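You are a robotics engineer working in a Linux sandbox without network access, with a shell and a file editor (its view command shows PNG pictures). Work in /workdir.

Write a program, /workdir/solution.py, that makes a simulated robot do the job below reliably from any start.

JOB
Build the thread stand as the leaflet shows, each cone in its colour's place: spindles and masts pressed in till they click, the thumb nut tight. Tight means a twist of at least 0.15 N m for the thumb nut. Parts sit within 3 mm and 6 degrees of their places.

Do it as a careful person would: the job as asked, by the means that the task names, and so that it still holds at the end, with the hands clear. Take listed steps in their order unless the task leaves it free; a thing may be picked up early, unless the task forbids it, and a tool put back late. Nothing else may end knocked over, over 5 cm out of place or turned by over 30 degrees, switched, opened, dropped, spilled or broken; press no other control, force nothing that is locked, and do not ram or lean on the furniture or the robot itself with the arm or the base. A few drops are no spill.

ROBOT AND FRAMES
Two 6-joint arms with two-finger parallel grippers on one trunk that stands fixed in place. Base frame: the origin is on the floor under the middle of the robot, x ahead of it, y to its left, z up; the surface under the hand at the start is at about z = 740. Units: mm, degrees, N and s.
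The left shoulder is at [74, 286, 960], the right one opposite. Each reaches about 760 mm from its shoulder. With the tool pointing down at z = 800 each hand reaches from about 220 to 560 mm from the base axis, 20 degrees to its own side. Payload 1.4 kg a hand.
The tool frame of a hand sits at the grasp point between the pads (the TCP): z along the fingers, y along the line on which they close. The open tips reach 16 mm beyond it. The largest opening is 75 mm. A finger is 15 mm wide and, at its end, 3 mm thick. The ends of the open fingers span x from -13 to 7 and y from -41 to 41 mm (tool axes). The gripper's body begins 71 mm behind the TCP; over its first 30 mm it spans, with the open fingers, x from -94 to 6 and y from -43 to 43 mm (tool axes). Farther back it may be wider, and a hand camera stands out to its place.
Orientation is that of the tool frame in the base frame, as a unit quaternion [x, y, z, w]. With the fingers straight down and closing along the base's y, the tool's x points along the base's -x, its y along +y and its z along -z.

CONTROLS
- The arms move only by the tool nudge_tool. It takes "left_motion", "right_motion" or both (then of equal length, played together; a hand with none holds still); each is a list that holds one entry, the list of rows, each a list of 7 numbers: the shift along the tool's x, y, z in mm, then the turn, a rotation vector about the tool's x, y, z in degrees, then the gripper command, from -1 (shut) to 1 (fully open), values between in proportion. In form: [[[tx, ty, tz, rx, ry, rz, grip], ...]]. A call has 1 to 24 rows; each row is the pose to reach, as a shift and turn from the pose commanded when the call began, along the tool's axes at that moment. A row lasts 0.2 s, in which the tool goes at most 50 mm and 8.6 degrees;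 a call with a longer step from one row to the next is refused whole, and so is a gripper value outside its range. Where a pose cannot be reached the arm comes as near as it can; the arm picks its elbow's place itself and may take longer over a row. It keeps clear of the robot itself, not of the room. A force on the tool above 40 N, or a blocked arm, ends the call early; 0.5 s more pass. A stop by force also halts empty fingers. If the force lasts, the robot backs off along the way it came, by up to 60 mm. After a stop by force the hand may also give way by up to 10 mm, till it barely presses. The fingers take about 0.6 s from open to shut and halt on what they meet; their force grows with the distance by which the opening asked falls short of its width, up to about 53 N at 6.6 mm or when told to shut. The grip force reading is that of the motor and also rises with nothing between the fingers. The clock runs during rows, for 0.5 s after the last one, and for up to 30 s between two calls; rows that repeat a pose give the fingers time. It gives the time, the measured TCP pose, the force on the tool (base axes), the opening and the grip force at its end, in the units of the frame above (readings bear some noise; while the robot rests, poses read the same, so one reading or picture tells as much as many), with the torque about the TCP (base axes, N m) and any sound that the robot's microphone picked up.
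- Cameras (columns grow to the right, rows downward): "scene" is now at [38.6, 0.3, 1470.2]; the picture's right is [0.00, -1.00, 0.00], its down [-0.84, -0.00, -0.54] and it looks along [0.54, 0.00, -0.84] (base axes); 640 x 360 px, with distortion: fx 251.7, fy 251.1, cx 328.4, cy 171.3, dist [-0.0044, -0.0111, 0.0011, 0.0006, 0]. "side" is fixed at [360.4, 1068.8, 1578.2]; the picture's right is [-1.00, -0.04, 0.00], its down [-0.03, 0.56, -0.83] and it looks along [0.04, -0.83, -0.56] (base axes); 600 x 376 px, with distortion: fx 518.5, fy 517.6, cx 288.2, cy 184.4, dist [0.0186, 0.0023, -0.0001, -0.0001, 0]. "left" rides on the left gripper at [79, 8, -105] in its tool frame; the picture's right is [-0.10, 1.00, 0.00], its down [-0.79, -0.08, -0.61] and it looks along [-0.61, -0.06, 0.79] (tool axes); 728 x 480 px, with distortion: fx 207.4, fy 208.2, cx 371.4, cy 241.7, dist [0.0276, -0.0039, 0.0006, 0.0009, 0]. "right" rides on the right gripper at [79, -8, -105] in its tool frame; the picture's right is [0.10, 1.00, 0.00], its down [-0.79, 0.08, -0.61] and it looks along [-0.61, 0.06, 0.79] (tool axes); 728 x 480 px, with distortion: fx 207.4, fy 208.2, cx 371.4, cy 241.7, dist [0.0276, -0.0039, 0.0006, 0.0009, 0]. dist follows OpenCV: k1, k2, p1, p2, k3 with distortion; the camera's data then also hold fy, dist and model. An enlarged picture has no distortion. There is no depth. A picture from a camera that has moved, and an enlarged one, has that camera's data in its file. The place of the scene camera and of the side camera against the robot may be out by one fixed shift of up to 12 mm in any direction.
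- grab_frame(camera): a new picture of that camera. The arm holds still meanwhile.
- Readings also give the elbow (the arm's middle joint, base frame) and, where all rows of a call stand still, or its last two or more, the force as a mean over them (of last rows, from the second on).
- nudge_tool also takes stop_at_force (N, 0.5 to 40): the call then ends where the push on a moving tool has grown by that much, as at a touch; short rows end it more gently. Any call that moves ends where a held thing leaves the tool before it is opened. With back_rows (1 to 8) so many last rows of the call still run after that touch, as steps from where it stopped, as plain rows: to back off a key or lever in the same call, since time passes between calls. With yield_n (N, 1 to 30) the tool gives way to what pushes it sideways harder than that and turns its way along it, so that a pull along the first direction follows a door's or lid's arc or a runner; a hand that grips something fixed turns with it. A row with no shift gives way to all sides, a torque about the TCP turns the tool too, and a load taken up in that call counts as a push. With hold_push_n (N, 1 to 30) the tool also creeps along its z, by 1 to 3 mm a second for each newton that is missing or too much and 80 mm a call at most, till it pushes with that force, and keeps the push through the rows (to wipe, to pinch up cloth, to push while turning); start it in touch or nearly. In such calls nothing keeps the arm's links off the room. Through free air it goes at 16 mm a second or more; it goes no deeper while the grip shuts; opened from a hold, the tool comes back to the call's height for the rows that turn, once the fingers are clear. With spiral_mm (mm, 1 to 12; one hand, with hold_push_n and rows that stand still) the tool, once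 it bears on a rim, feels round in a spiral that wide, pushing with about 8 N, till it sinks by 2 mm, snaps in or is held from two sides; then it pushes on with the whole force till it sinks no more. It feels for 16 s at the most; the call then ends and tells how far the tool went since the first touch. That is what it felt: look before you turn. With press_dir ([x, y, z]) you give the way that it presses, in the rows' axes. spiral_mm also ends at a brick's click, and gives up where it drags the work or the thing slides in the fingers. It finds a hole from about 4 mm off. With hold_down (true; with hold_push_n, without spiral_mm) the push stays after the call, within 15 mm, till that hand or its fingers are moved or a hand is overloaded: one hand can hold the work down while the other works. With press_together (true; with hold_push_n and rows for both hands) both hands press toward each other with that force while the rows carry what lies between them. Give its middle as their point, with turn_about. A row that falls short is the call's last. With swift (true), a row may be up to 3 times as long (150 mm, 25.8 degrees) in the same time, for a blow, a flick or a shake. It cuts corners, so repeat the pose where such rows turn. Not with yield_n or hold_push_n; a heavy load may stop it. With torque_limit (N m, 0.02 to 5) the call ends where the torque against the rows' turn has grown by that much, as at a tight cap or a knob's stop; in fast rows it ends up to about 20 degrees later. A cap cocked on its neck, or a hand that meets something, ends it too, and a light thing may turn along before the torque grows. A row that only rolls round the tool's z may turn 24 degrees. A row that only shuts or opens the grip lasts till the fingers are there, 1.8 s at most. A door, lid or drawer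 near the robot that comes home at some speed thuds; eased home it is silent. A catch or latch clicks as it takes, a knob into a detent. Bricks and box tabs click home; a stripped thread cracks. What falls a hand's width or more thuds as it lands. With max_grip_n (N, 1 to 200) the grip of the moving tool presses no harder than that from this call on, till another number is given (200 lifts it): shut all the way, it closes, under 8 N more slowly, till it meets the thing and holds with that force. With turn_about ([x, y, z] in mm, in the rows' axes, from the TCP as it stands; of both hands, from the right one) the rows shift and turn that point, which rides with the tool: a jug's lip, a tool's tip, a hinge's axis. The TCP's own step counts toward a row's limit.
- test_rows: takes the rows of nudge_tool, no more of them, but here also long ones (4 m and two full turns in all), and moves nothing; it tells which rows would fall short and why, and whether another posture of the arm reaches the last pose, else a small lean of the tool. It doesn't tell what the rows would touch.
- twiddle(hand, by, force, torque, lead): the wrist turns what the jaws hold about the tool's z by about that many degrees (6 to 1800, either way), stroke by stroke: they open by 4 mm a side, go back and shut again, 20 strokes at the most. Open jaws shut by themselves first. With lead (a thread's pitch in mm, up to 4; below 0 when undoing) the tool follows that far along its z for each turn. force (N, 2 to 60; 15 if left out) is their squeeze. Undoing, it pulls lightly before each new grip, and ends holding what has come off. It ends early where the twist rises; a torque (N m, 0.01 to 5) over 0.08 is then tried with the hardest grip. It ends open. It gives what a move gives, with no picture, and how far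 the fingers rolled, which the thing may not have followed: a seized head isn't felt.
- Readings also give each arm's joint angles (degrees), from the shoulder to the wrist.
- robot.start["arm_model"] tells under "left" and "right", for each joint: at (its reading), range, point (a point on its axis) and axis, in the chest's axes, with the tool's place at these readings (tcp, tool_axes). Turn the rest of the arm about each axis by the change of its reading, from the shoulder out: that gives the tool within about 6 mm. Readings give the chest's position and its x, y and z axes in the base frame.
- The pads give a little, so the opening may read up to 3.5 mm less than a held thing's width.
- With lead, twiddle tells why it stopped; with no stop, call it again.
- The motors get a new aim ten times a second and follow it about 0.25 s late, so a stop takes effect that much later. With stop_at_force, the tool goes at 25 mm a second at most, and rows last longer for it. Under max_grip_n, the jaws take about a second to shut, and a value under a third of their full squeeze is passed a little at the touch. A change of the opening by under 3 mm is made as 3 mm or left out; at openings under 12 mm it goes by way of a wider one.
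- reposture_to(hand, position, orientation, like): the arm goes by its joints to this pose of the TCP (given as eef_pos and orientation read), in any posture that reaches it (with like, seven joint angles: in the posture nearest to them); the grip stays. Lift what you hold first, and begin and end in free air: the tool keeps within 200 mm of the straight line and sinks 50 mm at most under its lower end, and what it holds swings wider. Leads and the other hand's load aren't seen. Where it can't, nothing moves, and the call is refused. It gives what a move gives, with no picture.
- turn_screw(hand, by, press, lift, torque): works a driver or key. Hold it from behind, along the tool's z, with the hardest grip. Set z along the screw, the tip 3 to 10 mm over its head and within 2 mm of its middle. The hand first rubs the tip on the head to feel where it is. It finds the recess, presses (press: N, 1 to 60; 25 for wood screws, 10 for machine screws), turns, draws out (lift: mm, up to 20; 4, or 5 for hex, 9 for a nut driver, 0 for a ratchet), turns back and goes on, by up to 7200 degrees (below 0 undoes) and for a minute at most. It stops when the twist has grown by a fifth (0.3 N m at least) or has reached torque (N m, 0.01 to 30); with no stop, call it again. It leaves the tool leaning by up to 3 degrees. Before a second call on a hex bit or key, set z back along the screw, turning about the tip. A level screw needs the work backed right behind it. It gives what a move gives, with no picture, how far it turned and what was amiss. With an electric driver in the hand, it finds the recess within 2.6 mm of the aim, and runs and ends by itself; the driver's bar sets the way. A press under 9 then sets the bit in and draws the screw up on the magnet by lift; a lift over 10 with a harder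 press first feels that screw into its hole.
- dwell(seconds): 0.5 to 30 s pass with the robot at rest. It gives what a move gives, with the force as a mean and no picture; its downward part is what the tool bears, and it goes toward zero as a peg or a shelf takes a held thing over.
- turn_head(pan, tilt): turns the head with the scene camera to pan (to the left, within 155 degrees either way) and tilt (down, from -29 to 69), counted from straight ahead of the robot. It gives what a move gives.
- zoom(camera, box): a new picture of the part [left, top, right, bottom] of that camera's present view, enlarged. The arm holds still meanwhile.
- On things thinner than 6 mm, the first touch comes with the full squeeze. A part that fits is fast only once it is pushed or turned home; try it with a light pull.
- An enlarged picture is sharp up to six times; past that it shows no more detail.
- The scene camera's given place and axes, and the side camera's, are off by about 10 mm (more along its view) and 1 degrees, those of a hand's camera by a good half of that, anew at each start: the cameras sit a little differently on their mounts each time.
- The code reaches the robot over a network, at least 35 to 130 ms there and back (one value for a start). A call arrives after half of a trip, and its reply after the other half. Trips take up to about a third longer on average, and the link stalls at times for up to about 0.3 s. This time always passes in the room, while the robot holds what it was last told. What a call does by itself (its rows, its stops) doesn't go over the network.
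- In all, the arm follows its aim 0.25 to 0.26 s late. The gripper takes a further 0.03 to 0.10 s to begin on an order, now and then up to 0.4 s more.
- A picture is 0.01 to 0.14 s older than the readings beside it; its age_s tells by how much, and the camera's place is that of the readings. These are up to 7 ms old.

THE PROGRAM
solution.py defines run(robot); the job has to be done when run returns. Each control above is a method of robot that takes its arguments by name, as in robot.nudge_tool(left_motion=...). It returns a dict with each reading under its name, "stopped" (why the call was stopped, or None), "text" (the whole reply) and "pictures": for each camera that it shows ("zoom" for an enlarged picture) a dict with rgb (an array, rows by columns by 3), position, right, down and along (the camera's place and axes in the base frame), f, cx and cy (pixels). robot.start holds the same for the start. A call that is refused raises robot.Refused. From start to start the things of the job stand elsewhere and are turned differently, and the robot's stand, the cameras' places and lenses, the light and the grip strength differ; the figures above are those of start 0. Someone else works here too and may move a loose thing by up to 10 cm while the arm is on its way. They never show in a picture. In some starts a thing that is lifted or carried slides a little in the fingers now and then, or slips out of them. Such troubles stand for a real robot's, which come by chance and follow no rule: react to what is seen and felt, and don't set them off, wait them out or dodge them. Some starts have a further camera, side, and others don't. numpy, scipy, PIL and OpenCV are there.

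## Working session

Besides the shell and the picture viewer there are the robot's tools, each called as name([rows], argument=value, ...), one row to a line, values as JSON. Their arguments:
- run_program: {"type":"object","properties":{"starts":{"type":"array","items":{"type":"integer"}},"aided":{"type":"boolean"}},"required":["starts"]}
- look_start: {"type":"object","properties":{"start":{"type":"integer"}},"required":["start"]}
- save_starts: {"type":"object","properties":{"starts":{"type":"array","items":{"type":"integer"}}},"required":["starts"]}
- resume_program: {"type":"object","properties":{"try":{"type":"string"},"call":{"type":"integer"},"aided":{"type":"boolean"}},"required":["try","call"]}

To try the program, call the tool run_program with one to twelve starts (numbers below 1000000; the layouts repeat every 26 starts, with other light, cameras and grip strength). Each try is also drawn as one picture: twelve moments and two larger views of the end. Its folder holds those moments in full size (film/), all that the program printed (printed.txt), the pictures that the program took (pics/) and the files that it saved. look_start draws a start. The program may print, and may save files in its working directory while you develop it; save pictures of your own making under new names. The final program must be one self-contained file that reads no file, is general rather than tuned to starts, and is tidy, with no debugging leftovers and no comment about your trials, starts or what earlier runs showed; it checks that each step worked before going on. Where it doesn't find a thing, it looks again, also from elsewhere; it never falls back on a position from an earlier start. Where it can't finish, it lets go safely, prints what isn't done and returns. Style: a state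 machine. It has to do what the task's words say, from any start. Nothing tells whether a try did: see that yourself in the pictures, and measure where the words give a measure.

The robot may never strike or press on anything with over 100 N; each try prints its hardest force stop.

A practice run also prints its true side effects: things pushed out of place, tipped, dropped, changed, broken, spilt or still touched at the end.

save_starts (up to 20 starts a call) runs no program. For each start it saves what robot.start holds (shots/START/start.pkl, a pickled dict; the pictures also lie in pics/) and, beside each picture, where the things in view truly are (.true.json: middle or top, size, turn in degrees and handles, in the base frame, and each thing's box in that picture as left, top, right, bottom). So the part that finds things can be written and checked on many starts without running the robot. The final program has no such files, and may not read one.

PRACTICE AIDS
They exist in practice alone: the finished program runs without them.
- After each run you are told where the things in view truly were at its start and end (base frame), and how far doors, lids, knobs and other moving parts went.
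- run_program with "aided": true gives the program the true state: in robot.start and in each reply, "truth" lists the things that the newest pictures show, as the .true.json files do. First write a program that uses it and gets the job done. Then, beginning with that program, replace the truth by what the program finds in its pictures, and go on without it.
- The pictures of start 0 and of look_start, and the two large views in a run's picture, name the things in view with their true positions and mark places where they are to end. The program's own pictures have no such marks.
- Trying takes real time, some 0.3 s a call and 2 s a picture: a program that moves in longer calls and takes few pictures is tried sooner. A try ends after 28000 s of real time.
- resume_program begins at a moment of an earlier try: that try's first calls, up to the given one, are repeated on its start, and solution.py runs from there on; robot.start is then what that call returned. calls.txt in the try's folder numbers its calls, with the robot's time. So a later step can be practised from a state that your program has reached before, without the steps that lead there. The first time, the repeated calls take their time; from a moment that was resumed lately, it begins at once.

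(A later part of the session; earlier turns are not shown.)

run_program(starts=[0], aided=true)

```text
start 0: the program crashed; ended at 247 s after 122 calls; force stops 0; side effects: none; picture: runs/013_start0/film.png
truly, at the start (base frame, mm): cone dish middle [357.0, 343.0, 750.0], turned -169.0 degrees; cone holder middle [326.0, 29.0, 771.0], turned 15.0 degrees; navy thread cone middle [702.0, 185.0, 792.0], turned 54.0 degrees; cone dish middle [568.0, 101.0, 754.0], turned -35.0 degrees; cone holder middle [720.0, 309.0, 762.0], turned 75.0 degrees; pink thread cone middle [473.0, 371.0, 792.0], turned 176.0 degrees; cone dish middle [356.0, 257.0, 754.0], turned 5.0 degrees; cone holder middle [523.0, 180.0, 771.0], turned 39.0 degrees; yellow thread cone middle [518.0, 258.0, 801.0], turned -105.0 degrees; thread guide middle [538.0, -512.0, 757.0], turned -72.0 degrees; spacer collar middle [380.0, -465.0, 761.0], turned -90.0 degrees; spindle middle [380.0, -290.0, 802.0], turned -90.0 degrees; spindle middle [380.0, -345.0, 802.0], turned -90.0 degrees; spindle middle [380.0, -400.0, 802.0], turned -90.0 degrees; black mast middle [455.0, -300.0, 818.0], turned -90.0 degrees; silver mast middle [455.0, -375.0, 826.0], turned -90.0 degrees
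truly, at the end (base frame, mm): cone dish middle [374.0, 417.0, 745.0], turned -174.0 degrees; cone holder middle [326.0, 29.0, 771.0], turned 15.0 degrees; navy thread cone middle [702.0, 185.0, 792.0], turned 54.0 degrees; cone dish middle [501.0, -16.0, 774.0], turned -54.0 degrees; cone holder middle [720.0, 309.0, 762.0], turned 75.0 degrees; pink thread cone middle [473.0, 371.0, 792.0], turned 176.0 degrees; cone dish middle [501.0, -101.0, 774.0], turned -45.0 degrees; cone holder middle [523.0, 180.0, 771.0], turned 39.0 degrees; yellow thread cone middle [518.0, 258.0, 801.0], turned -105.0 degrees; thread guide middle [538.0, -512.0, 757.0], turned -72.0 degrees; spacer collar middle [380.0, -465.0, 761.0], turned -90.0 degrees; spindle middle [500.0, -15.0, 805.0], turned -59.0 degrees; spindle middle [500.0, -100.0, 805.0], turned -47.0 degrees; spindle middle [500.0, -185.0, 805.0], turned -69.0 degrees; black mast middle [455.0, -300.0, 818.0], turned -90.0 degrees; silver mast middle [455.0, -375.0, 826.0], turned -90.0 degrees
p 0.68/345 dish[-0.4 -0.0 -0.3 0.2 0.2 0.6]
[100] aligned [-0.08 -1.23 -8.18 -0.3  -0.16  0.8 ] [  0.4   -0.49  87.03  -0.03   0.16 -17.86]
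[101] lowered 80 [ -0.25   0.71  76.11  -0.04   0.21 -17.94] [-3.1  1.7  0.7]
[102] wiggle 2.5 2.447938812875691
[103] lowered 0 [  0.8   -0.5   -0.7   -0.26  -0.15 -17.9 ] [-2.2  0.7  2.7]
[106] fit31 locate sup 0.71/556 lens[-0.6 -0.1 0.1 0.0 0.1 -0.1] base[1.3 0.7 -0.0 -0.0 -0.0 -0.0]
[106] fit32 dish sup 0.69/367 dish[0.9 1.2 -0.1 -0.2 -0.1 0.1]
[106] SEATED dish True [-0.4   0.56 -0.09 -0.19 -0.08  0.15] time 210.5
[106] CHECKPOINT a4 time 210.5 real 229
[106] STEP 4 dish ['r p45 az70 d0 $1.1', 'r p45 az20 d0 $1.1']
[109] fit33 locate sup 0.91/106 lens[-0.0 -0.2 -0.4 -0.1 -0.0 -0.0] base[0.0 0.0 0.0 0.0 0.0 0.0]
[109] fit34 dish sup 0.67/333 dish[1.4 1.5 0.0 0.4 0.1 1.3]
[109] take dish r p45 az70 d0 $1.1 shift [ 1.47  1.39 -0.02  0.4   0.11  0.33]
[111] gap 56.9 miss [ 1.09 -0.83 -1.15 -0.3   0.04 -0.3 ]
[114] fit35 locate sup 0.83/355 lens[-0.4 0.5 0.0 0.2 0.1 0.3] base[-1.1 -0.5 -0.0 -0.0 0.0 -0.4]
[114] fit36 dish sup 0.64/353 dish[-0.2 0.0 0.3 -0.4 0.1 0.3]
[115] aligned [-0.03 -1.49 -7.21  0.42 -0.32  0.03] [  1.28  -0.03  88.7    0.33   0.   -48.11]
[116] lowered 80 [  0.12  -1.38  76.38  -0.09   0.06 -48.16] [-4.1 -2.5  0.6]
[117] lowered 0 [ -0.51   0.57  -1.03  -0.01  -0.02 -48.05] [ 0.2 -1.4 -0.3]
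[120] fit37 locate sup 0.73/608 lens[0.2 -0.1 -0.1 0.0 0.0 -0.1] base[-1.6 1.1 0.0 -0.0 -0.0 0.2]
[120] fit38 dish sup 0.68/359 dish[-0.1 0.7 -0.5 0.1 -0.1 -0.3]
[120] SEATED dish True [ 1.46 -0.34 -0.49  0.1  -0.1  -0.52] time 242.7
[120] CHECKPOINT a5 time 242.7 real 251
[120] STEP 5 dish ['l p46 az55 d0 $1.9', 'l p37 az-20 d0 $1.6']
[122] fit39 locate sup 0.96/49 lens[-0.4 1.0 0.3 0.3 -0.2 0.1] base[0.0 0.0 0.0 0.0 0.0 0.0]
[122] fit40 dish sup 0.16/304 dish[-3.6 3.0 -0.2 -2.8 0.2 -0.1]
[122] END pics 28 real 254 cpu 17
Traceback (most recent call last):
  File "solution.py", line 8, in run
    step(w,k);dev_save(w,f'a{k+1}')
    ~~~~^^^^^
  File "/workdir/exp.py", line 19, in step
    take(w,p,*c[0]);r=c[1][1];insert(w,seat,r)
    ~~~~^^^^^^^^^^^
  File "/workdir/lib.py", line 1474, in take
    raise Lost(f'the {part.name} is not where it was seen')
lib.Lost: the dish is not where it was seen
```

```bash
cd /workdir && ls && wc -l src/*.py && cat exp.py && cat solution.py
```

```text
__pycache__
build.py
bundle.py
dims.py
exp.py
geo.py
kin0.py
lib.py
mont.py
off.py
ov.py
pics
plot.py
runs
shots
solution.py
src
start0
t1.py
t10.py
t2.py
t3.py
t4.py
t5.py
t6.py
t7.py
t8.py
t9.py
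tmp
tplan.py
truth.py
   15 src/00_head.py
  114 src/10_math.py
  185 src/20_shape.py
  125 src/25_parts.py
  215 src/30_vision.py
  132 src/40_kinematics.py
  241 src/45_robot.py
  189 src/50_world.py
  206 src/55_plan.py
  143 src/60_steps.py
   93 src/95_dev.py
 1658 total
from lib import *
SE=[('spindle',0,y,6) for y in(85,0,-85)]+[('dish',0,y,20) for y in(85,0,-85)]+[('holder',0,y,23) for y in(85,0,-85)]+[(n+' cone',0,y,23) for n,y in(('navy',85),('pink',0),('yellow',-85))]+[('black mast',67,0,22.5),('silver mast',67,0,132),('guide',67,0,243.7),('collar',67,0,259.5),('nut',67,0,267.5)]
def begin(robot):
    w=World(Link(robot))
    for a in w.arms: w.park(a)
    w.link.call('grab_frame',camera='scene');dev_fill(w,DEV['truth'])
    for a in w.arms:
        w.find_fingers(a)
        for p,az,pi,ro in (((420,200,960),-10,70,0),((520,120,980),-40,55,30),((480,330,950),-30,65,-50)):
            M=frame(aimed(az*a.side,pi,ro*a.side),np.multiply(p,(1,a.side,1))+(0,-50,30))
            w.travel(a,a.model.solve(M))
            w.locate([a.camera.whole()])
        w.park(a)
    return w
def step(w,k):
    name,*s=SE[k];seat=shift(*s)
    p=min((p for p in w.parts if p.name==name and not p.parent),key=lambda p:norm(p.at-w.base.at))
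    c=plan(w,p,w.base.pose@seat);say('STEP',k,name,[desc(l[1]) for l in c])
    take(w,p,*c[0]);r=c[1][1];insert(w,seat,r)
    if name=='nut': return r
    pose=w.base.pose@seat
    sp=np.round(bearing((inv(pose)@p.pose)[:3,0])/(1 if KINDS[p.kind].round else 90))*(1 if KINDS[p.kind].round else 90)
    let_go(w,r,pose@spin(sp),w.base)
    p.attach(None);ok=sight(w,p,[r.arm],p.corners,SEATED);p.attach(w.base)
    say('SEATED',name,ok,change(w.base.pose@seat@spin(sp),p.pose),'time',w.link.reading['time'])
import sys
sys.path.insert(0,'/workdir')
from exp import *
def run(robot):
  try:
    w=begin(robot);dev_save(w,'a0')
    for k in range(16):
        step(w,k);dev_save(w,f'a{k+1}')
  finally: dev_end()
```

```bash
cd /workdir && cat src/00_head.py src/10_math.py src/20_shape.py src/25_parts.py
```

```text
"""Builds the thread stand as its leaflet shows."""

import functools
import itertools

import cv2
import numpy as np
from scipy.linalg import block_diag
from scipy.sparse.csgraph import dijkstra
from scipy.spatial import ConvexHull
from scipy.spatial.transform import Rotation


class Setback(Exception):
    """A step did not work out; the state machine decides what to try next."""
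# ---------------------------------------------------------------- geometry

EX, EY, EZ = np.eye(3)
inv = np.linalg.inv
norm = np.linalg.norm


def unit(v):
    v = np.asarray(v, float)
    return v / np.maximum(norm(v, axis=-1, keepdims=True), 1e-9)


def rotation(vector):
    """Rotation matrix of a rotation vector in degrees."""
    return cv2.Rodrigues(np.radians(np.asarray(vector, float)))[0]


def rotvec(R):
    return Rotation.from_matrix(R).as_rotvec(degrees=True)


def about(k, degrees):
    """Rotation matrices about the k-th axis."""
    a = np.radians(degrees)
    i, j = (k + 1) % 3, (k + 2) % 3
    R = np.zeros(np.shape(a) + (3, 3))
    R[..., k, k] = 1
    R[..., i, i] = R[..., j, j] = np.cos(a)
    R[..., j, i] = np.sin(a)
    R[..., i, j] = -np.sin(a)
    return R


def frame(R=np.eye(3), p=(0, 0, 0)):
    M = np.zeros(np.broadcast_shapes(np.shape(R)[:-2], np.shape(p)[:-1]) + (4, 4))
    M[..., :3, :3], M[..., :3, 3], M[..., 3, 3] = R, p, 1
    return M


def shift(x=0.0, y=0.0, z=0.0):
    return frame(p=(x, y, z))


def spin(degrees):
    return frame(about(2, degrees))


def apply(M, points):
    """Points carried by a pose, or by each of several poses."""
    points = np.asarray(points, float)
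    if points.ndim == 1:
        return M[..., :3, :3] @ points + M[..., :3, 3]
    return points @ np.swapaxes(M[..., :3, :3], -1, -2) + M[..., None, :3, 3]


def change(A, B):
    """Shift (mm) and turn (degrees), in world axes, that take pose A to pose B."""
    turn = rotvec(B[..., :3, :3] @ np.swapaxes(A[..., :3, :3], -1, -2))
    return np.concatenate([B[..., :3, 3] - A[..., :3, 3], turn], -1)


def moved(A, d):
    d = np.asarray(d, float)
    R = rotation(d[3:]) @ A[:3, :3] if len(d) > 3 else A[..., :3, :3]
    return frame(R, A[..., :3, 3] + d[:3])


def turned(A, vector, pivot):
    """Pose A after a turn about a point."""
    R = rotation(vector)
    return frame(R, pivot - R @ pivot) @ A


def between(A, B, count):
    """Evenly spaced poses after A, ending with B."""
    d = change(A, B)
    return np.array([moved(A, d * (k + 1) / count) for k in range(count)])


def angle(a, b):
    return np.degrees(np.arccos(np.clip((unit(a) * unit(b)).sum(-1), -1, 1)))


def bearing(v):
    return np.degrees(np.arctan2(v[..., 1], v[..., 0]))


def heading(degrees):
    return about(2, degrees)[..., 0]


def wrap(degrees, period=360.0):
    return (degrees + period / 2) % period - period / 2


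def swing(a, b):
    """The rotation vector of the smallest turn from direction a to direction b."""
    axis = np.cross(a, b)
    return unit(axis if norm(axis) > 1e-6 else np.cross(a, (0.3, 0.9, 0.1))) * angle(a, b)


def aimed(azimuth, pitch, roll=0.0):
    """Tool orientation: fingers towards the azimuth, so far under the horizontal."""
    return about(2, azimuth) @ about(1, np.add(pitch, 90)) @ about(2, roll)


def grid(*axes):
    """Every combination of the given values, one flat array for each."""
    return [a.ravel() for a in np.meshgrid(*[np.atleast_1d(a).astype(float) for a in axes], indexing='ij')]


def spread(mm, degrees):
    """Covariance of a pose; each figure is one number or one per world axis."""
    return np.diag(np.r_[np.broadcast_to(mm, 3), np.broadcast_to(degrees, 3)].astype(float) ** 2 + 1e-8)
# ---------------------------------------------------------------- shapes

def circle(radius, centre=(0, 0), count=32):
    a = np.arange(count) * 2 * np.pi / count
    return np.c_[np.cos(a), np.sin(a)] * radius + centre


def rectangle(x0, x1, y0, y1, radius=0.0):
    corners = np.array([[x1, y1], [x0, y1], [x0, y0], [x1, y0]], float)
    if not radius:
        return corners
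    inner = corners - radius * np.array([[1, 1], [-1, 1], [-1, -1], [1, -1]])
    return np.array([c + radius * heading(90 * k + a)[:2] for k, c in enumerate(inner) for a in range(0, 91, 15)])


def square(side, x=0.0):
    return rectangle(x - side / 2, x + side / 2, -side / 2, side / 2)


def level(outline, z):
    return np.c_[outline, np.full(len(outline), float(z))]


class Shape:
    """What a thing looks like (edges and round flanks) and the room it takes (convex solids)."""

    def __init__(self, step=1.0):
        self.step = step
        self.edges = np.zeros((0, 12))
        self.flanks = []
        self.solids = []
        self.corners = []

    def edge(self, a, b, normal, other=None):
        a, b = np.asarray(a, float), np.asarray(b, float)
        count = max(1, int(round(norm(b - a) / self.step + 0.01)))
        points = a + np.outer((np.arange(count) + 0.5) / count, b - a)
        rest = np.r_[(b - a) / count, normal, normal if other is None else other]
        self.edges = np.vstack([self.edges, np.c_[points, np.tile(rest, (count, 1))]])
        return self

    def rim(self, outline, z, up=1, hole=False):
        ring = level(outline, z)
        for a, b in zip(ring, np.roll(ring, -1, 0)):
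            self.edge(a, b, EZ * up, None if hole else unit(np.cross(b - a, EZ)))
        return self

    def solid(self, points):
        planes = ConvexHull(points).equations
        self.solids.append(planes[np.unique(planes.round(3), axis=0, return_index=True)[1]])
        self.corners.append(np.asarray(points, float))
        return self

    def prism(self, outline, z0, z1, foot=True, top=True):
        if foot:
            self.rim(outline, z0, -1)
        if top:
            self.rim(outline, z1)
        if len(outline) == 4:
            ring = level(outline, z0)
            for before, a, after in zip(np.roll(ring, 1, 0), ring, np.roll(ring, -1, 0)):
                self.edge(a, a + EZ * (z1 - z0), unit(np.cross(a - before, EZ)), unit(np.cross(after - a, EZ)))
        return self.solid(np.vstack([level(outline, z0), level(outline, z1)]))

    def drum(self, z0, r0, z1, r1, foot=True, top=True, full=True):
        if foot:
            self.rim(circle(r0), z0, -1)
        if top:
            self.rim(circle(r1), z1)
        self.flanks.append((z0, r0, z1, r1, max(2, int(round((z1 - z0) / self.step + 0.01)))))
        if full:
            self.solid(np.vstack([level(circle(r0, count=16), z0), level(circle(r1, count=16), z1)]))
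        return self

    def wall(self, z0, z1, inner, outer):
        """A ring whose inside is free."""
        for k in range(12):
            corners = np.vstack([circle(r, count=12)[[k - 1, k]] for r in (inner / 0.966, outer)])
            self.solid(np.vstack([level(corners, z0), level(corners, z1)]))
        return self

    def box(self, x0, x1, y0, y1, z0, z1):
        return self.solid(np.array(list(itertools.product((x0, x1), (y0, y1), (z0, z1)))))

    def outline(self, eye):
        """Edge points, their steps along the edge, and which of them face an eye at this place."""
        e = self.edges
        sight = unit(eye - e[:, :3])
        facing = [np.maximum((sight * e[:, 6:9]).sum(1), (sight * e[:, 9:]).sum(1)) > 0.08]
        points, steps = [e[:, :3]], [e[:, 3:6]]
        for z0, r0, z1, r1, count in self.flanks:
            cosine = (r0 + (r1 - r0) * (eye[2] - z0) / (z1 - z0)) / max(norm(eye[:2]), 1e-6)
            for side in (-1, 1):
                out = heading(bearing(eye) + side * np.degrees(np.arccos(np.clip(cosine, -1, 1))))
                a, b = out * r0 + EZ * z0, out * r1 + EZ * z1
                points.append(a + np.outer((np.arange(count) + 0.5) / count, b - a))
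                steps.append(np.tile((b - a) / count, (count, 1)))
                facing.append(np.full(count, abs(cosine) < 0.95))
        return np.vstack(points), np.vstack(steps), np.concatenate(facing)

    def hides(self, eye, points, margin):
        """Which points are behind this shape, grown by the margin."""
        hidden = np.zeros(len(points), bool)
        rays = points - eye
        for planes in self.solids:
            room = margin - planes[:, :3] @ eye - planes[:, 3]
            rate = rays @ planes[:, :3].T
            t = room / np.where(np.abs(rate) < 1e-9, 1e-9, rate)
            enter = np.where(rate < 0, t, 0).max(1)
            leave = np.where(rate >= 0, t, 1).min(1)
            hidden |= np.maximum(enter, 0) < np.minimum(leave, 1)
        return hidden

    def distance(self, points):
        """A lower bound of each point's distance; below zero inside."""
        return np.min([(points @ s[:, :3].T + s[:, 3]).max(1) for s in self.solids], axis=0)

    def ball(self):
        points = np.vstack(self.corners)
        middle = (points.min(0) + points.max(0)) / 2
        return middle, float(norm(points - middle, axis=1).max())

    def beads(self):
        """Points that fill the shape."""
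        points = [c[:, None] + (c - c[:, None]) * t for c in self.corners for t in np.linspace(0, 0.5, 9)]
        points = np.vstack([p.reshape(-1, 3) for p in points])
        points = points[np.argsort(-norm(points - self.ball[0], axis=1), kind='stable')]
        return points[np.unique(np.floor(points / 14), axis=0, return_index=True)[1]]


class Body:
    """Anything with a pose: a part, a fixture or a camera. It may ride on a parent."""

    def __init__(self, kind, pose, parent=None, shape=None):
        self.kind = kind
        self.parent = parent
        self.local = pose
        self.shape = shape or SHAPES.get(kind)

    @property
    def pose(self):
        return self.parent.pose @ self.local if self.parent else self.local

    @pose.setter
    def pose(self, pose):
        self.local = inv(self.parent.pose) @ pose if self.parent else pose

    @property
    def at(self):
        return self.pose[:3, 3]

    @property
    def axis(self):
        return self.pose[:3, 2]

    @property
    def middle(self):
        return apply(self.pose, self.shape.ball[0])

    def attach(self, parent):
        pose = self.pose
        self.parent = parent
        self.pose = pose

    def rides(self, other):
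        return self is other or (self.parent is not None and self.parent.rides(other))


def clearance(points, radii, bodies, enough=30.0):
    """For each set of balls (sets by balls by 3), the gap to the nearest of the bodies."""
    flat = points.reshape(-1, 3)
    radii = np.broadcast_to(radii, points.shape[:2]).ravel()
    low, high = flat.min(0), flat.max(0)
    gaps = np.full(len(flat), enough)
    for body in bodies:
        middle, reach = body.middle, body.shape.ball[1] + enough
        if norm(middle - np.clip(middle, low, high)) > reach + radii.max():
            continue
        near = np.flatnonzero(((flat - middle) ** 2).sum(1) < (reach + radii) ** 2)
        if len(near):
            found = body.shape.distance(apply(inv(body.pose), flat[near])) - radii[near]
            gaps[near] = np.minimum(gaps[near], found)
    return gaps.reshape(points.shape[:2]).min(1)
# ---------------------------------------------------------------- the things of the job

TABLE_TOP, MAT_TOP = 740.0, 749.0
MAT_HALF = np.array([159.8, 420.0])
PLATE_TOP, SOCKET_X, SOCKET_TOP, PITCH_Y = 19.2, 67.0, 44.5, 85.0


def mat_shape():
    x, y = MAT_HALF
    return Shape(2.5).rim(rectangle(-x, x, -y, y), 0, hole=True).box(-x, x, -y, y, -9, 0)


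def base_shape():
    shape = Shape().prism(rectangle(-39.1, 89.8, -130, 130, 20), 2, PLATE_TOP, foot=False)
    shape.prism(square(31.0, SOCKET_X), PLATE_TOP, SOCKET_TOP, foot=False)
    for y in (-PITCH_Y, 0, PITCH_Y):
        shape.rim(circle(4.2, (0, y), 20), PLATE_TOP, hole=True)
    return shape.rim(square(12.55, SOCKET_X), SOCKET_TOP, hole=True)


def spindle_shape():
    shape = Shape().drum(0, 1.9, 3, 3.9, top=False).drum(3, 3.9, 14, 3.9, False, False).drum(14, 6.8, 17, 6.8)
    return shape.drum(17, 3.9, 95, 3.9, False, False).drum(95, 3.9, 99, 1.7, False)


def dish_shape():
    shape = Shape().drum(0, 29, 11, 29, full=False).wall(3, 11, 26.5, 29)
    shape.rim(circle(26.5), 11, hole=True).rim(circle(7.5), 3, hole=True)
    return shape.solid(np.vstack([level(circle(29, count=16), z) for z in (0, 3)]))


def holder_shape():
    shape = Shape().drum(0, 7.5, 45, 7.5, False, False).rim(circle(4.45, count=20), 45, hole=True)
    profile = np.array([[17.2, 0], [13.6, 40], [9.5, 45]])
    for k in range(8):
        out, side = heading(45 * k), heading(45 * k + 90)
        ridge = np.outer(profile[:, 0], out) + np.outer(profile[:, 1], EZ)
        for way in (-side, side):
            shape.edge(out * 8 + way * 1.2, ridge[0] + way * 1.2, way)
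            shape.edge(ridge[0] + way * 1.2, ridge[1] + way * 1.2, way, out)
            shape.edge(ridge[1] + way * 1.2, ridge[2] + way * 1.2, way, unit(out + EZ))
        if k < 4:
            shape.solid(np.vstack([r + way * 1.2 for r in (ridge, ridge * (-1, -1, 1)) for way in (-side, side)]))
    return shape


def cone_shape():
    shape = Shape().drum(0, 20.3, 8, 19.7, top=False).drum(10, 27, 96, 19.6)
    return shape.drum(98, 12.2, 105, 11.7, False).rim(circle(10.3), 105, hole=True)


def black_shape():
    shape = Shape().prism(square(12), 0, 22.5, top=False).prism(square(18), 22.5, 132)
    return shape.rim(square(12.6), 132, hole=True)


def silver_shape():
    shape = Shape().prism(square(12), 0, 22.5, top=False).prism(square(16), 22.5, 111.7)
    return shape.prism(square(10), 111.7, 127, False, False).drum(128, 2.9, 148, 2.9, False)


def guide_shape():
    shape = Shape().prism(square(23.5), 0, 15.8).rim(square(10.8), 15.8, hole=True)
    shape.prism(rectangle(-76, -58, -97.8, 97.8), 0, 9.8).prism(rectangle(-60, -10, -7.6, 7.6), 0, 9.8)
    for y in (-PITCH_Y, 0, PITCH_Y):
        shape.rim(circle(5.8, (-SOCKET_X, y), 20), 11, hole=True)
    return shape


def leaflet_shape():
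    face = np.array([[0, 150, 0], [0, -150, 0], [110, -150, 185], [110, 150, 185]], float)
    shape = Shape(2.5).solid(np.vstack([face, [[200, 150, 0], [200, -150, 0]]]))
    for a, b in zip(face, np.roll(face, -1, 0)):
        shape.edge(a, b, unit(EZ - EX))
    return shape


def finger_shape(side):
    """A finger, with its inner face on y = 0."""
    tip = [(x, t, 15.6) for x in (-5, 6.3) for t in (0, 2.2)]
    waist = [(x, t, -13) for x in (-30, 6.5) for t in (0, 7)]
    root = [(x, t, z) for x, z in ((-65, -50), (6, -50), (-80, -70), (6, -70)) for t in (0, 24)]
    shape = Shape().solid(np.array(tip + waist) * (1, side, 1)).solid(np.array(waist + root) * (1, side, 1))
    for a, b in (((-4.33, -0.43, 15), (-40.5, 1.38, -25)), ((6.3, 2.09, 14.5), (6.54, 6.82, -12.8)),
                 ((6.54, 6.82, -12.8), (6.04, 23.1, -50)), ((5.3, 0.3, 15.6), (5.3, 2.5, 15.6))):
        shape.edge(np.multiply(a, (1, side, 1)), np.multiply(b, (1, side, 1)), EX)
    return shape


SHAPES = {
    'table': Shape().box(-100, 1200, -1200, 1200, -100, 0),
    'trunk': Shape().box(-200, 170, -420, 420, 600, 915).box(-100, 70, -70, 70, 900, 1600),
    'mat': mat_shape(),
    'leaflet': leaflet_shape(),
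    'spindle block': Shape().prism(square(24.7), 0, 17.8),
    'mast block': Shape().prism(square(28.4), 0, 24.5),
    'peg': Shape().drum(0, 7, 8, 7, top=False),
    'base': base_shape(),
    'spindle': spindle_shape(),
    'dish': dish_shape(),
    'holder': holder_shape(),
    'cone': cone_shape(),
    'black mast': black_shape(),
    'silver mast': silver_shape(),
    'guide': guide_shape(),
    'collar': Shape().drum(0.3, 11, 7.7, 11).rim(circle(3.7, count=20), 8, hole=True),
    'nut': Shape().drum(3.7, 12.3, 14, 12.3).rim(circle(3.2, count=20), 14.2, hole=True),
    'finger': finger_shape(1),
    'thumb': finger_shape(-1),
    'palm': Shape().box(-94, 6, -43, 43, -101, -66).box(-76, -12, -32, 32, -205, -101),
    'lens': Shape().box(-14, 14, -14, 14, -25, 2),
}


class Part(Body):
    """A part to be fitted; `sunk` is how deep it stands in a block or in its place."""

    def __init__(self, name, pose, sunk=0.0):
        super().__init__('cone' if name.endswith('cone') else name, pose)
        self.name = name
        self.sunk = sunk

    @property
    def corners(self):
        return apply(self.pose, self.shape.beads)
```

```bash
cd /workdir && cat src/30_vision.py src/40_kinematics.py
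```

```text
# ---------------------------------------------------------------- seeing

PIXEL_ORIGIN = -0.5
EDGE_CONTRAST = 0.03
EDGE_NOISE = 2.0


def camera_pose(picture):
    u, _, vt = np.linalg.svd(np.array([picture['right'], picture['down'], picture['along']], float).T)
    return frame(u @ vt, picture['position'])


class View:
    """A picture, and the camera (a Body) that took it."""

    def __init__(self, picture, eye):
        self.eye = eye
        self.rgb = np.asarray(picture['rgb'])
        self.size = np.array(self.rgb.shape[1::-1])
        self.f = np.array([picture['f'], picture.get('fy', picture['f'])], float)
        self.c = np.array([picture['cx'], picture['cy']], float) + PIXEL_ORIGIN
        self.dist = np.array(picture.get('dist', np.zeros(5)), float)

    def tone(self):
        return cv2.GaussianBlur(np.log(self.rgb.astype(np.float32) + 25), (0, 0), 0.8)

    def project(self, points):
        """Pixels and depths of world points."""
        c = (np.asarray(points, float) - self.eye.at) @ self.eye.pose[:3, :3]
        xy = np.clip(c[..., :2] / np.maximum(c[..., 2:], 1.0), -2.6, 2.6)
        if self.dist.any():
            k1, k2, p1, p2, k3 = self.dist
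            x, y = xy[..., 0], xy[..., 1]
            r = np.minimum(x * x + y * y, 5.0)
            s = 1 + r * (k1 + r * (k2 + r * k3))
            xy = np.stack([x * s + 2 * p1 * x * y + p2 * (r + 2 * x * x),
                           y * s + 2 * p2 * x * y + p1 * (r + 2 * y * y)], -1)
        return xy * self.f + self.c, c[..., 2]

    def covers(self, points, border=3):
        uv, depth = self.project(points)
        return (depth > 15) & (uv > border).all(-1) & (uv < self.size - 1 - border).all(-1)

    def faces(self, body):
        """Whether some of the body may be in the picture."""
        uv, depth = self.project(body.middle)
        reach = body.shape.ball[1]
        outside = norm(uv - np.clip(uv, 0, self.size))
        return depth > -reach and (depth < 2 * reach or outside < 2 * reach * self.f[0] / depth)

    def on_level(self, uv, z):
        """Where the rays of these pixels meet the height z."""
        K = np.array([[self.f[0], 0, self.c[0]], [0, self.f[1], self.c[1]], [0, 0, 1]])
        xy = cv2.undistortPoints(np.asarray(uv, float).reshape(-1, 1, 2), K, self.dist)[:, 0]
        rays = np.c_[xy, np.ones(len(xy))] @ self.eye.pose[:3, :3].T
        points = self.eye.at + rays * ((z - self.eye.at[2]) / np.minimum(rays[:, 2:], -1e-3))
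        return points.reshape(np.shape(uv)[:-1] + (3,))

    def sample(self, image, uv):
        uv = np.asarray(uv, np.float32)
        return cv2.remap(image, uv[..., 0], uv[..., 1], cv2.INTER_LINEAR, borderMode=cv2.BORDER_REPLICATE)


def hidden(eye, points, bodies, margin):
    """Which points one of the bodies hides from an eye at this place."""
    covered = np.zeros(len(points), bool)
    rays = unit(points - eye)
    for body in bodies:
        way = body.middle - eye
        along = rays @ way
        near = (way @ way - np.maximum(along, 0) ** 2 < (body.shape.ball[1] + abs(margin)) ** 2) & ~covered
        if near.any():
            back = inv(body.pose)
            covered[near] = body.shape.hides(apply(back, eye), apply(back, points[near]), margin)
    return covered


class Trace:
    """The visible edge points of one body in one view, and the picture's contrast across them."""

    def __init__(self, view, body, others, spacing=5.0):
        self.view, self.body = view, body
        eye = apply(inv(body.pose), view.eye.at)
        local, steps, facing = body.shape.outline(eye)
        points = apply(body.pose, local)
        index = np.flatnonzero(facing & view.covers(points))
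        uv = view.project(points[index])[0]
        along = view.project(apply(body.pose, local[index] + steps[index]))[0] - uv
        run = np.floor(np.cumsum(norm(along, axis=1)) / spacing)
        keep = np.flatnonzero(np.diff(run, prepend=-1) > 0)
        keep = keep[~body.shape.hides(eye, local[index[keep]], -0.35)]
        keep = keep[~hidden(view.eye.at, points[index[keep]], [b for b in others if b is not body], -0.35)]
        self.index = index[keep]
        self.points, self.uv, self.along = points[self.index], uv[keep], unit(along[keep])
        self.across = self.along @ np.array([[0.0, 1], [-1, 0]])
        self.rate = np.stack([((view.project(self.points + d * 0.2)[0] - self.uv) * self.across).sum(1) / 0.2
                              for d in np.eye(3)], 1)

    def jacobian(self, mover):
        """Pixels across the edge for each millimetre and degree that the mover goes."""
        sign = int(self.body.rides(mover)) - int(self.view.eye.rides(mover))
        return sign * np.c_[self.rate, np.cross(self.points - mover.at, self.rate) * np.pi / 180]

    def contrast(self, reach):
        """For each point, the step in tone at each pixel from -reach to reach across the edge."""
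        offsets = np.arange(-reach - 1, reach + 2)
        grid = self.uv[:, None] + offsets[None, :, None] * self.across[:, None]
        lanes = [self.view.sample(self.view.tone, grid + k * self.along[:, None]) for k in (-2, 0, 2)]
        mean = sum(lanes) / 3
        across = norm(mean[:, 2:] - mean[:, :-2], axis=2) / 2
        along = norm(lanes[2] - lanes[0], axis=2)[:, 1:-1] / 4
        return np.maximum(across - along, 0)

    def ridges(self, reach):
        """Strength (0 to 1) of the edges found across each point, and their exact offsets."""
        g = self.contrast(reach + 1)
        before, here, after = g[:, :-2], g[:, 1:-1], g[:, 2:]
        peak = (here >= before) & (here > after)
        fine = 0.5 * (after - before) / np.maximum(2 * here - before - after, 1e-6)
        strength = here ** 2 / (here ** 2 + EDGE_CONTRAST ** 2)
        return np.where(peak, strength, 0), np.arange(-reach, reach + 1) + np.where(peak, fine, 0)

    def support(self, slack=1.5):
        """For each point, how clearly the picture has an edge there."""
        if not len(self.uv):
            return np.zeros(0)
        strength, offsets = self.ridges(int(slack + 1))
        return (strength * (np.abs(offsets) <= slack)).max(1)


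class Fit:
    """Moves bodies and cameras, as far as their covariances allow, till edges and pictures agree."""

    def __init__(self, pairs, free, scenery=None):
        self.pairs = pairs
        self.movers = list(free)
        self.offset = np.zeros(6 * len(self.movers))
        self.prior = block_diag(*free.values())
        self.cov = self.prior
        eyes = dict.fromkeys(view.eye for view, _ in pairs)
        self.scenery = {eye: scenery(eye) if scenery else [] for eye in eyes}

    def traces(self, spacing=5.0):
        traces = [Trace(view, body, self.scenery[view.eye], spacing) for view, body in self.pairs if view.faces(body)]
        return [t for t in traces if len(t.uv)]

    def jacobian(self, trace):
        return np.hstack([trace.jacobian(m) for m in self.movers])

    def move(self, step):
        self.offset = self.offset + step
        for k, mover in enumerate(self.movers):
            mover.pose = moved(mover.pose, step[6 * k:6 * k + 6])

    def search(self, scale=1.0, draws=1500):
        """Tries many poses round the present one and takes the best."""
        traces = self.traces(9.0)
        if not traces:
            return self
        root = np.linalg.cholesky(self.prior) * scale
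        J = np.vstack([self.jacobian(t) for t in traces]) @ root
        doubt = norm(J, axis=1)
        reach = int(np.clip(3 * np.percentile(doubt, 90), 4, 90))
        ridges = np.vstack([t.ridges(reach)[0] for t in traces]).astype(np.float32)
        keep = np.flatnonzero(doubt < reach / 1.5)
        keep = keep[::len(keep) // 400 + 1]
        J, ridges, doubt = J[keep].astype(np.float32), ridges[keep], np.median(doubt)
        rows = np.arange(len(J)) * ridges.shape[1] + reach
        dice = np.random.default_rng(1)
        elite, width = np.zeros((1, len(root)), np.float32), 1.3
        while True:
            blur = max(1.0, 0.3 * width * doubt)
            near = np.exp(-0.5 * (np.subtract.outer(*[np.arange(2 * reach + 1)] * 2) / blur) ** 2)
            field = np.minimum(ridges @ near.astype(np.float32), 1).ravel()
            noise = dice.standard_normal((draws, len(root)), np.float32) * width
            tried = np.vstack([elite, elite[dice.integers(len(elite), size=draws)] + noise])
            cells = np.clip(np.rint(tried @ J.T), -reach, reach).astype(np.int32) + rows
            score = field[cells].mean(1) - 0.002 * (tried ** 2).sum(1)
            elite = tried[np.argsort(-score)[:25]]
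            width *= 0.55
            if width * doubt < 0.7:
                break
        self.move(root @ elite[0])
        return self

    def refine(self, gates=(4.0, 2.5, 1.5, 1.0)):
        information = inv(self.prior)
        for gate in gates:
            traces = self.traces()
            if not traces:
                break
            J = np.vstack([self.jacobian(t) for t in traces])
            found = [t.ridges(int(2 * gate + 2)) for t in traces]
            strength, offsets = (np.vstack(x) for x in zip(*found))
            rows, away, step = np.arange(len(J)), self.offset, np.zeros(len(self.prior))
            for _ in range(4):
                weight = strength * np.exp(-0.5 * ((offsets - (J @ step)[:, None]) / gate) ** 2)
                best = weight.argmax(1)
                w = weight[rows, best] / EDGE_NOISE ** 2
                self.cov = inv(information + J.T @ (J * w[:, None]))
                step = self.cov @ (J.T @ (w * offsets[rows, best]) - information @ away)
            self.move(step)
        return self

    def support(self, body=None):
        """The share of a body's visible edges that the pictures confirm, and how many were tested."""
        found = [t.support() for t in self.traces() if body in (None, t.body)]
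        found = np.concatenate(found or [np.zeros(0)])
        return (float(found.mean()) if len(found) else 0.0), len(found)

    def outcome(self, mover):
        """How far the mover has gone, and the covariance of its pose now."""
        k = 6 * self.movers.index(mover)
        return self.offset[k:k + 6], self.cov[k:k + 6, k:k + 6]
# ---------------------------------------------------------------- the arm's geometry

ROOT = np.array([60.0, 300.0, 960.0])
SHOULDER, UPPER_ARM, FOREARM, WRIST = 20.0, 264.0, np.array([245.0, 0, 60.0]), 74.0
TOOL = np.array([44.0, 0, 166.3])
STRAIGHT_ELBOW = np.degrees(np.arctan2(FOREARM[2], FOREARM[0]))
LOWEST = np.array([-100.0, -60, STRAIGHT_ELBOW + 8, -86, 8, -116])
HIGHEST = np.array([100.0, 110, 165, 86, 172, 116])
STIFFNESS = np.array([80.0, 80, 80, 12, 10, 10]) * np.pi / 180
FRICTION_LAG = np.array([0.12, 0.35, 0.15, 0.25, 0.15, 0.15])


def skeleton(side, q):
    """The tool's pose, and a point and the axis of each joint, for joint angles q."""
    q = np.asarray(q, float)
    R1 = about(2, -side * q[..., 0])
    R2 = R1 @ about(1, q[..., 1])
    R3 = R2 @ about(1, q[..., 2] - 90)
    R4 = R3 @ about(1, q[..., 3] - 90)
    R5 = R4 @ about(0, side * (q[..., 4] - 90))
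    R6 = R5 @ about(2, side * q[..., 5]) * (-1, 1, -1)
    root = np.broadcast_to(ROOT * (1, side, 1), R1.shape[:-1])
    shoulder = root + R1[..., 0] * SHOULDER
    elbow = shoulder + R2[..., 2] * UPPER_ARM
    knuckle = elbow + R3 @ FOREARM
    wrist = knuckle - R4[..., 2] * WRIST
    points = np.stack([root, shoulder, elbow, knuckle, wrist, wrist], -2)
    axes = np.stack([-side * R1[..., 2], *[R1[..., 1]] * 3, side * R4[..., 0], side * R5[..., 2]], -2)
    return frame(R6, wrist + R6 @ TOOL), points, axes


def forward(side, q):
    return skeleton(side, q)[0]


def inverse(side, pose):
    """Joint angles for tool poses; not a number where a pose is out of reach."""
    R = pose[..., :3, :3]
    wrist = pose[..., :3, 3] - R @ TOOL - ROOT * (1, side, 1)
    azimuth = bearing(wrist)
    R = about(2, -azimuth) @ R
    q5 = side * np.degrees(np.arcsin(np.clip(R[..., 1, 2], -1, 1)))
    lean = np.arctan2(-R[..., 0, 2], -R[..., 2, 2])
    out = norm(wrist[..., :2], axis=-1) - SHOULDER + WRIST * np.sin(lean)
    up = wrist[..., 2] + WRIST * np.cos(lean)
    fore = norm(FOREARM)
    cosine = (out ** 2 + up ** 2 - UPPER_ARM ** 2 - fore ** 2) / (2 * UPPER_ARM * fore)
    bend = np.arccos(np.where(np.abs(cosine) <= 1, cosine, np.nan))
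    q2 = np.degrees(np.arctan2(out, up) - np.arctan2(fore * np.sin(bend), UPPER_ARM + fore * np.cos(bend)))
    q3 = np.degrees(bend) + STRAIGHT_ELBOW
    q4 = np.degrees(lean) + 180 - q2 - q3
    R = about(0, -side * q5) @ about(1, -np.degrees(lean)) @ R
    q6 = side * bearing(-R[..., 0])
    return np.stack([-side * azimuth, q2, q3, q4, q5 + 90, q6], -1)


def slack(q):
    """Degrees left to the nearest joint limit; below zero where q is not feasible."""
    return np.nan_to_num(np.minimum(q - LOWEST, HIGHEST - q).min(-1), nan=-99.0)


def jacobian(side, q, point):
    """Millimetres (of the point) and degrees in world axes for each degree of each joint."""
    _, points, axes = skeleton(side, q)
    return np.vstack([np.cross(axes, point - points).T * np.pi / 180, axes.T])


class Calibration:
    """Learns from the hand camera's pictures where it truly is for given joint readings."""

    STAND, ZERO, GAIN, SAG, LOCAL, MOUNT = (slice(k, k + 6) for k in range(0, 36, 6))
    PRIOR = np.array([4, 4, 3, 0.4, 0.9, 0.2, 0.6, 1.5, 1.5, 3, 3, 3, 0.15, 0.25, 0.2, 0.2, 0.35, 0.1,
                      0.01, 0.1, 0.1, 0.3, 0.1, 0.05, 0.06, 0.08, 0.08, 0.12, 0.12, 0.12, 4, 4, 4, 0.45, 0.45, 0.45])
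    NOISE = spread(0.05, 0.01)
    MEMORY = 60.0

    def __init__(self, side, mount, q):
        self.side = side
        self.nominal = mount
        self.values = np.zeros(len(self.PRIOR))
        self.cov = np.diag(self.PRIOR ** 2)
        self.last = q

    def stand(self, values):
        root = frame(p=ROOT * (1, self.side, 1))
        return moved(root, values[self.STAND]) @ inv(root)

    def mount(self, values=None):
        return moved(self.nominal, (self.values if values is None else values)[self.MOUNT])

    def error(self, q, values):
        """True less read joint angles."""
        tool, points, axes = skeleton(self.side, q)
        lever = apply(tool, (-40, 0, -110))[..., None, :] - points
        weight = (np.cross(lever, (0, 0, -0.011)) * axes).sum(-1)
        return (values[self.ZERO] + values[self.LOCAL] + values[self.SAG] * weight
                + values[self.GAIN] * np.radians(q - np.array([0, 30, 80, 40, 90, 0])))

    def tool(self, q, values=None):
        values = self.values if values is None else values
        return self.stand(values) @ forward(self.side, q + self.error(q, values))

    def camera(self, q, values=None):
        return self.tool(q, values) @ self.mount(values)

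    def solve(self, pose):
        """The joint readings at which the tool truly has this pose."""
        true = inverse(self.side, inv(self.stand(self.values)) @ pose)
        q = true - self.error(true - self.values[self.ZERO], self.values)
        return np.where(slack(true)[..., None] > -2, q, np.nan)

    def slope(self, q):
        nudges = self.values + np.eye(len(self.values)) * 0.05
        return change(self.camera(q), np.array([self.camera(q, v) for v in nudges])).T / 0.05

    def expect(self, q):
        """How the camera's pose depends on the values; what was learnt locally fades with the way gone since."""
        keep = np.ones(len(self.values))
        keep[self.LOCAL] = np.exp(-(norm(q - self.last) + 1) / self.MEMORY)
        self.values = self.values * keep
        self.cov = self.cov * np.outer(keep, keep) + np.diag(self.PRIOR ** 2 * (1 - keep ** 2))
        self.last = q
        return self.slope(q)

    def doubt(self, H):
        return H @ self.cov @ H.T + self.NOISE

    def learn(self, H, step, posterior):
        prior = self.doubt(H)
        gain = self.cov @ H.T @ inv(prior)
        self.values = self.values + gain @ step
        self.cov = self.cov - gain @ (prior - posterior) @ gain.T
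```

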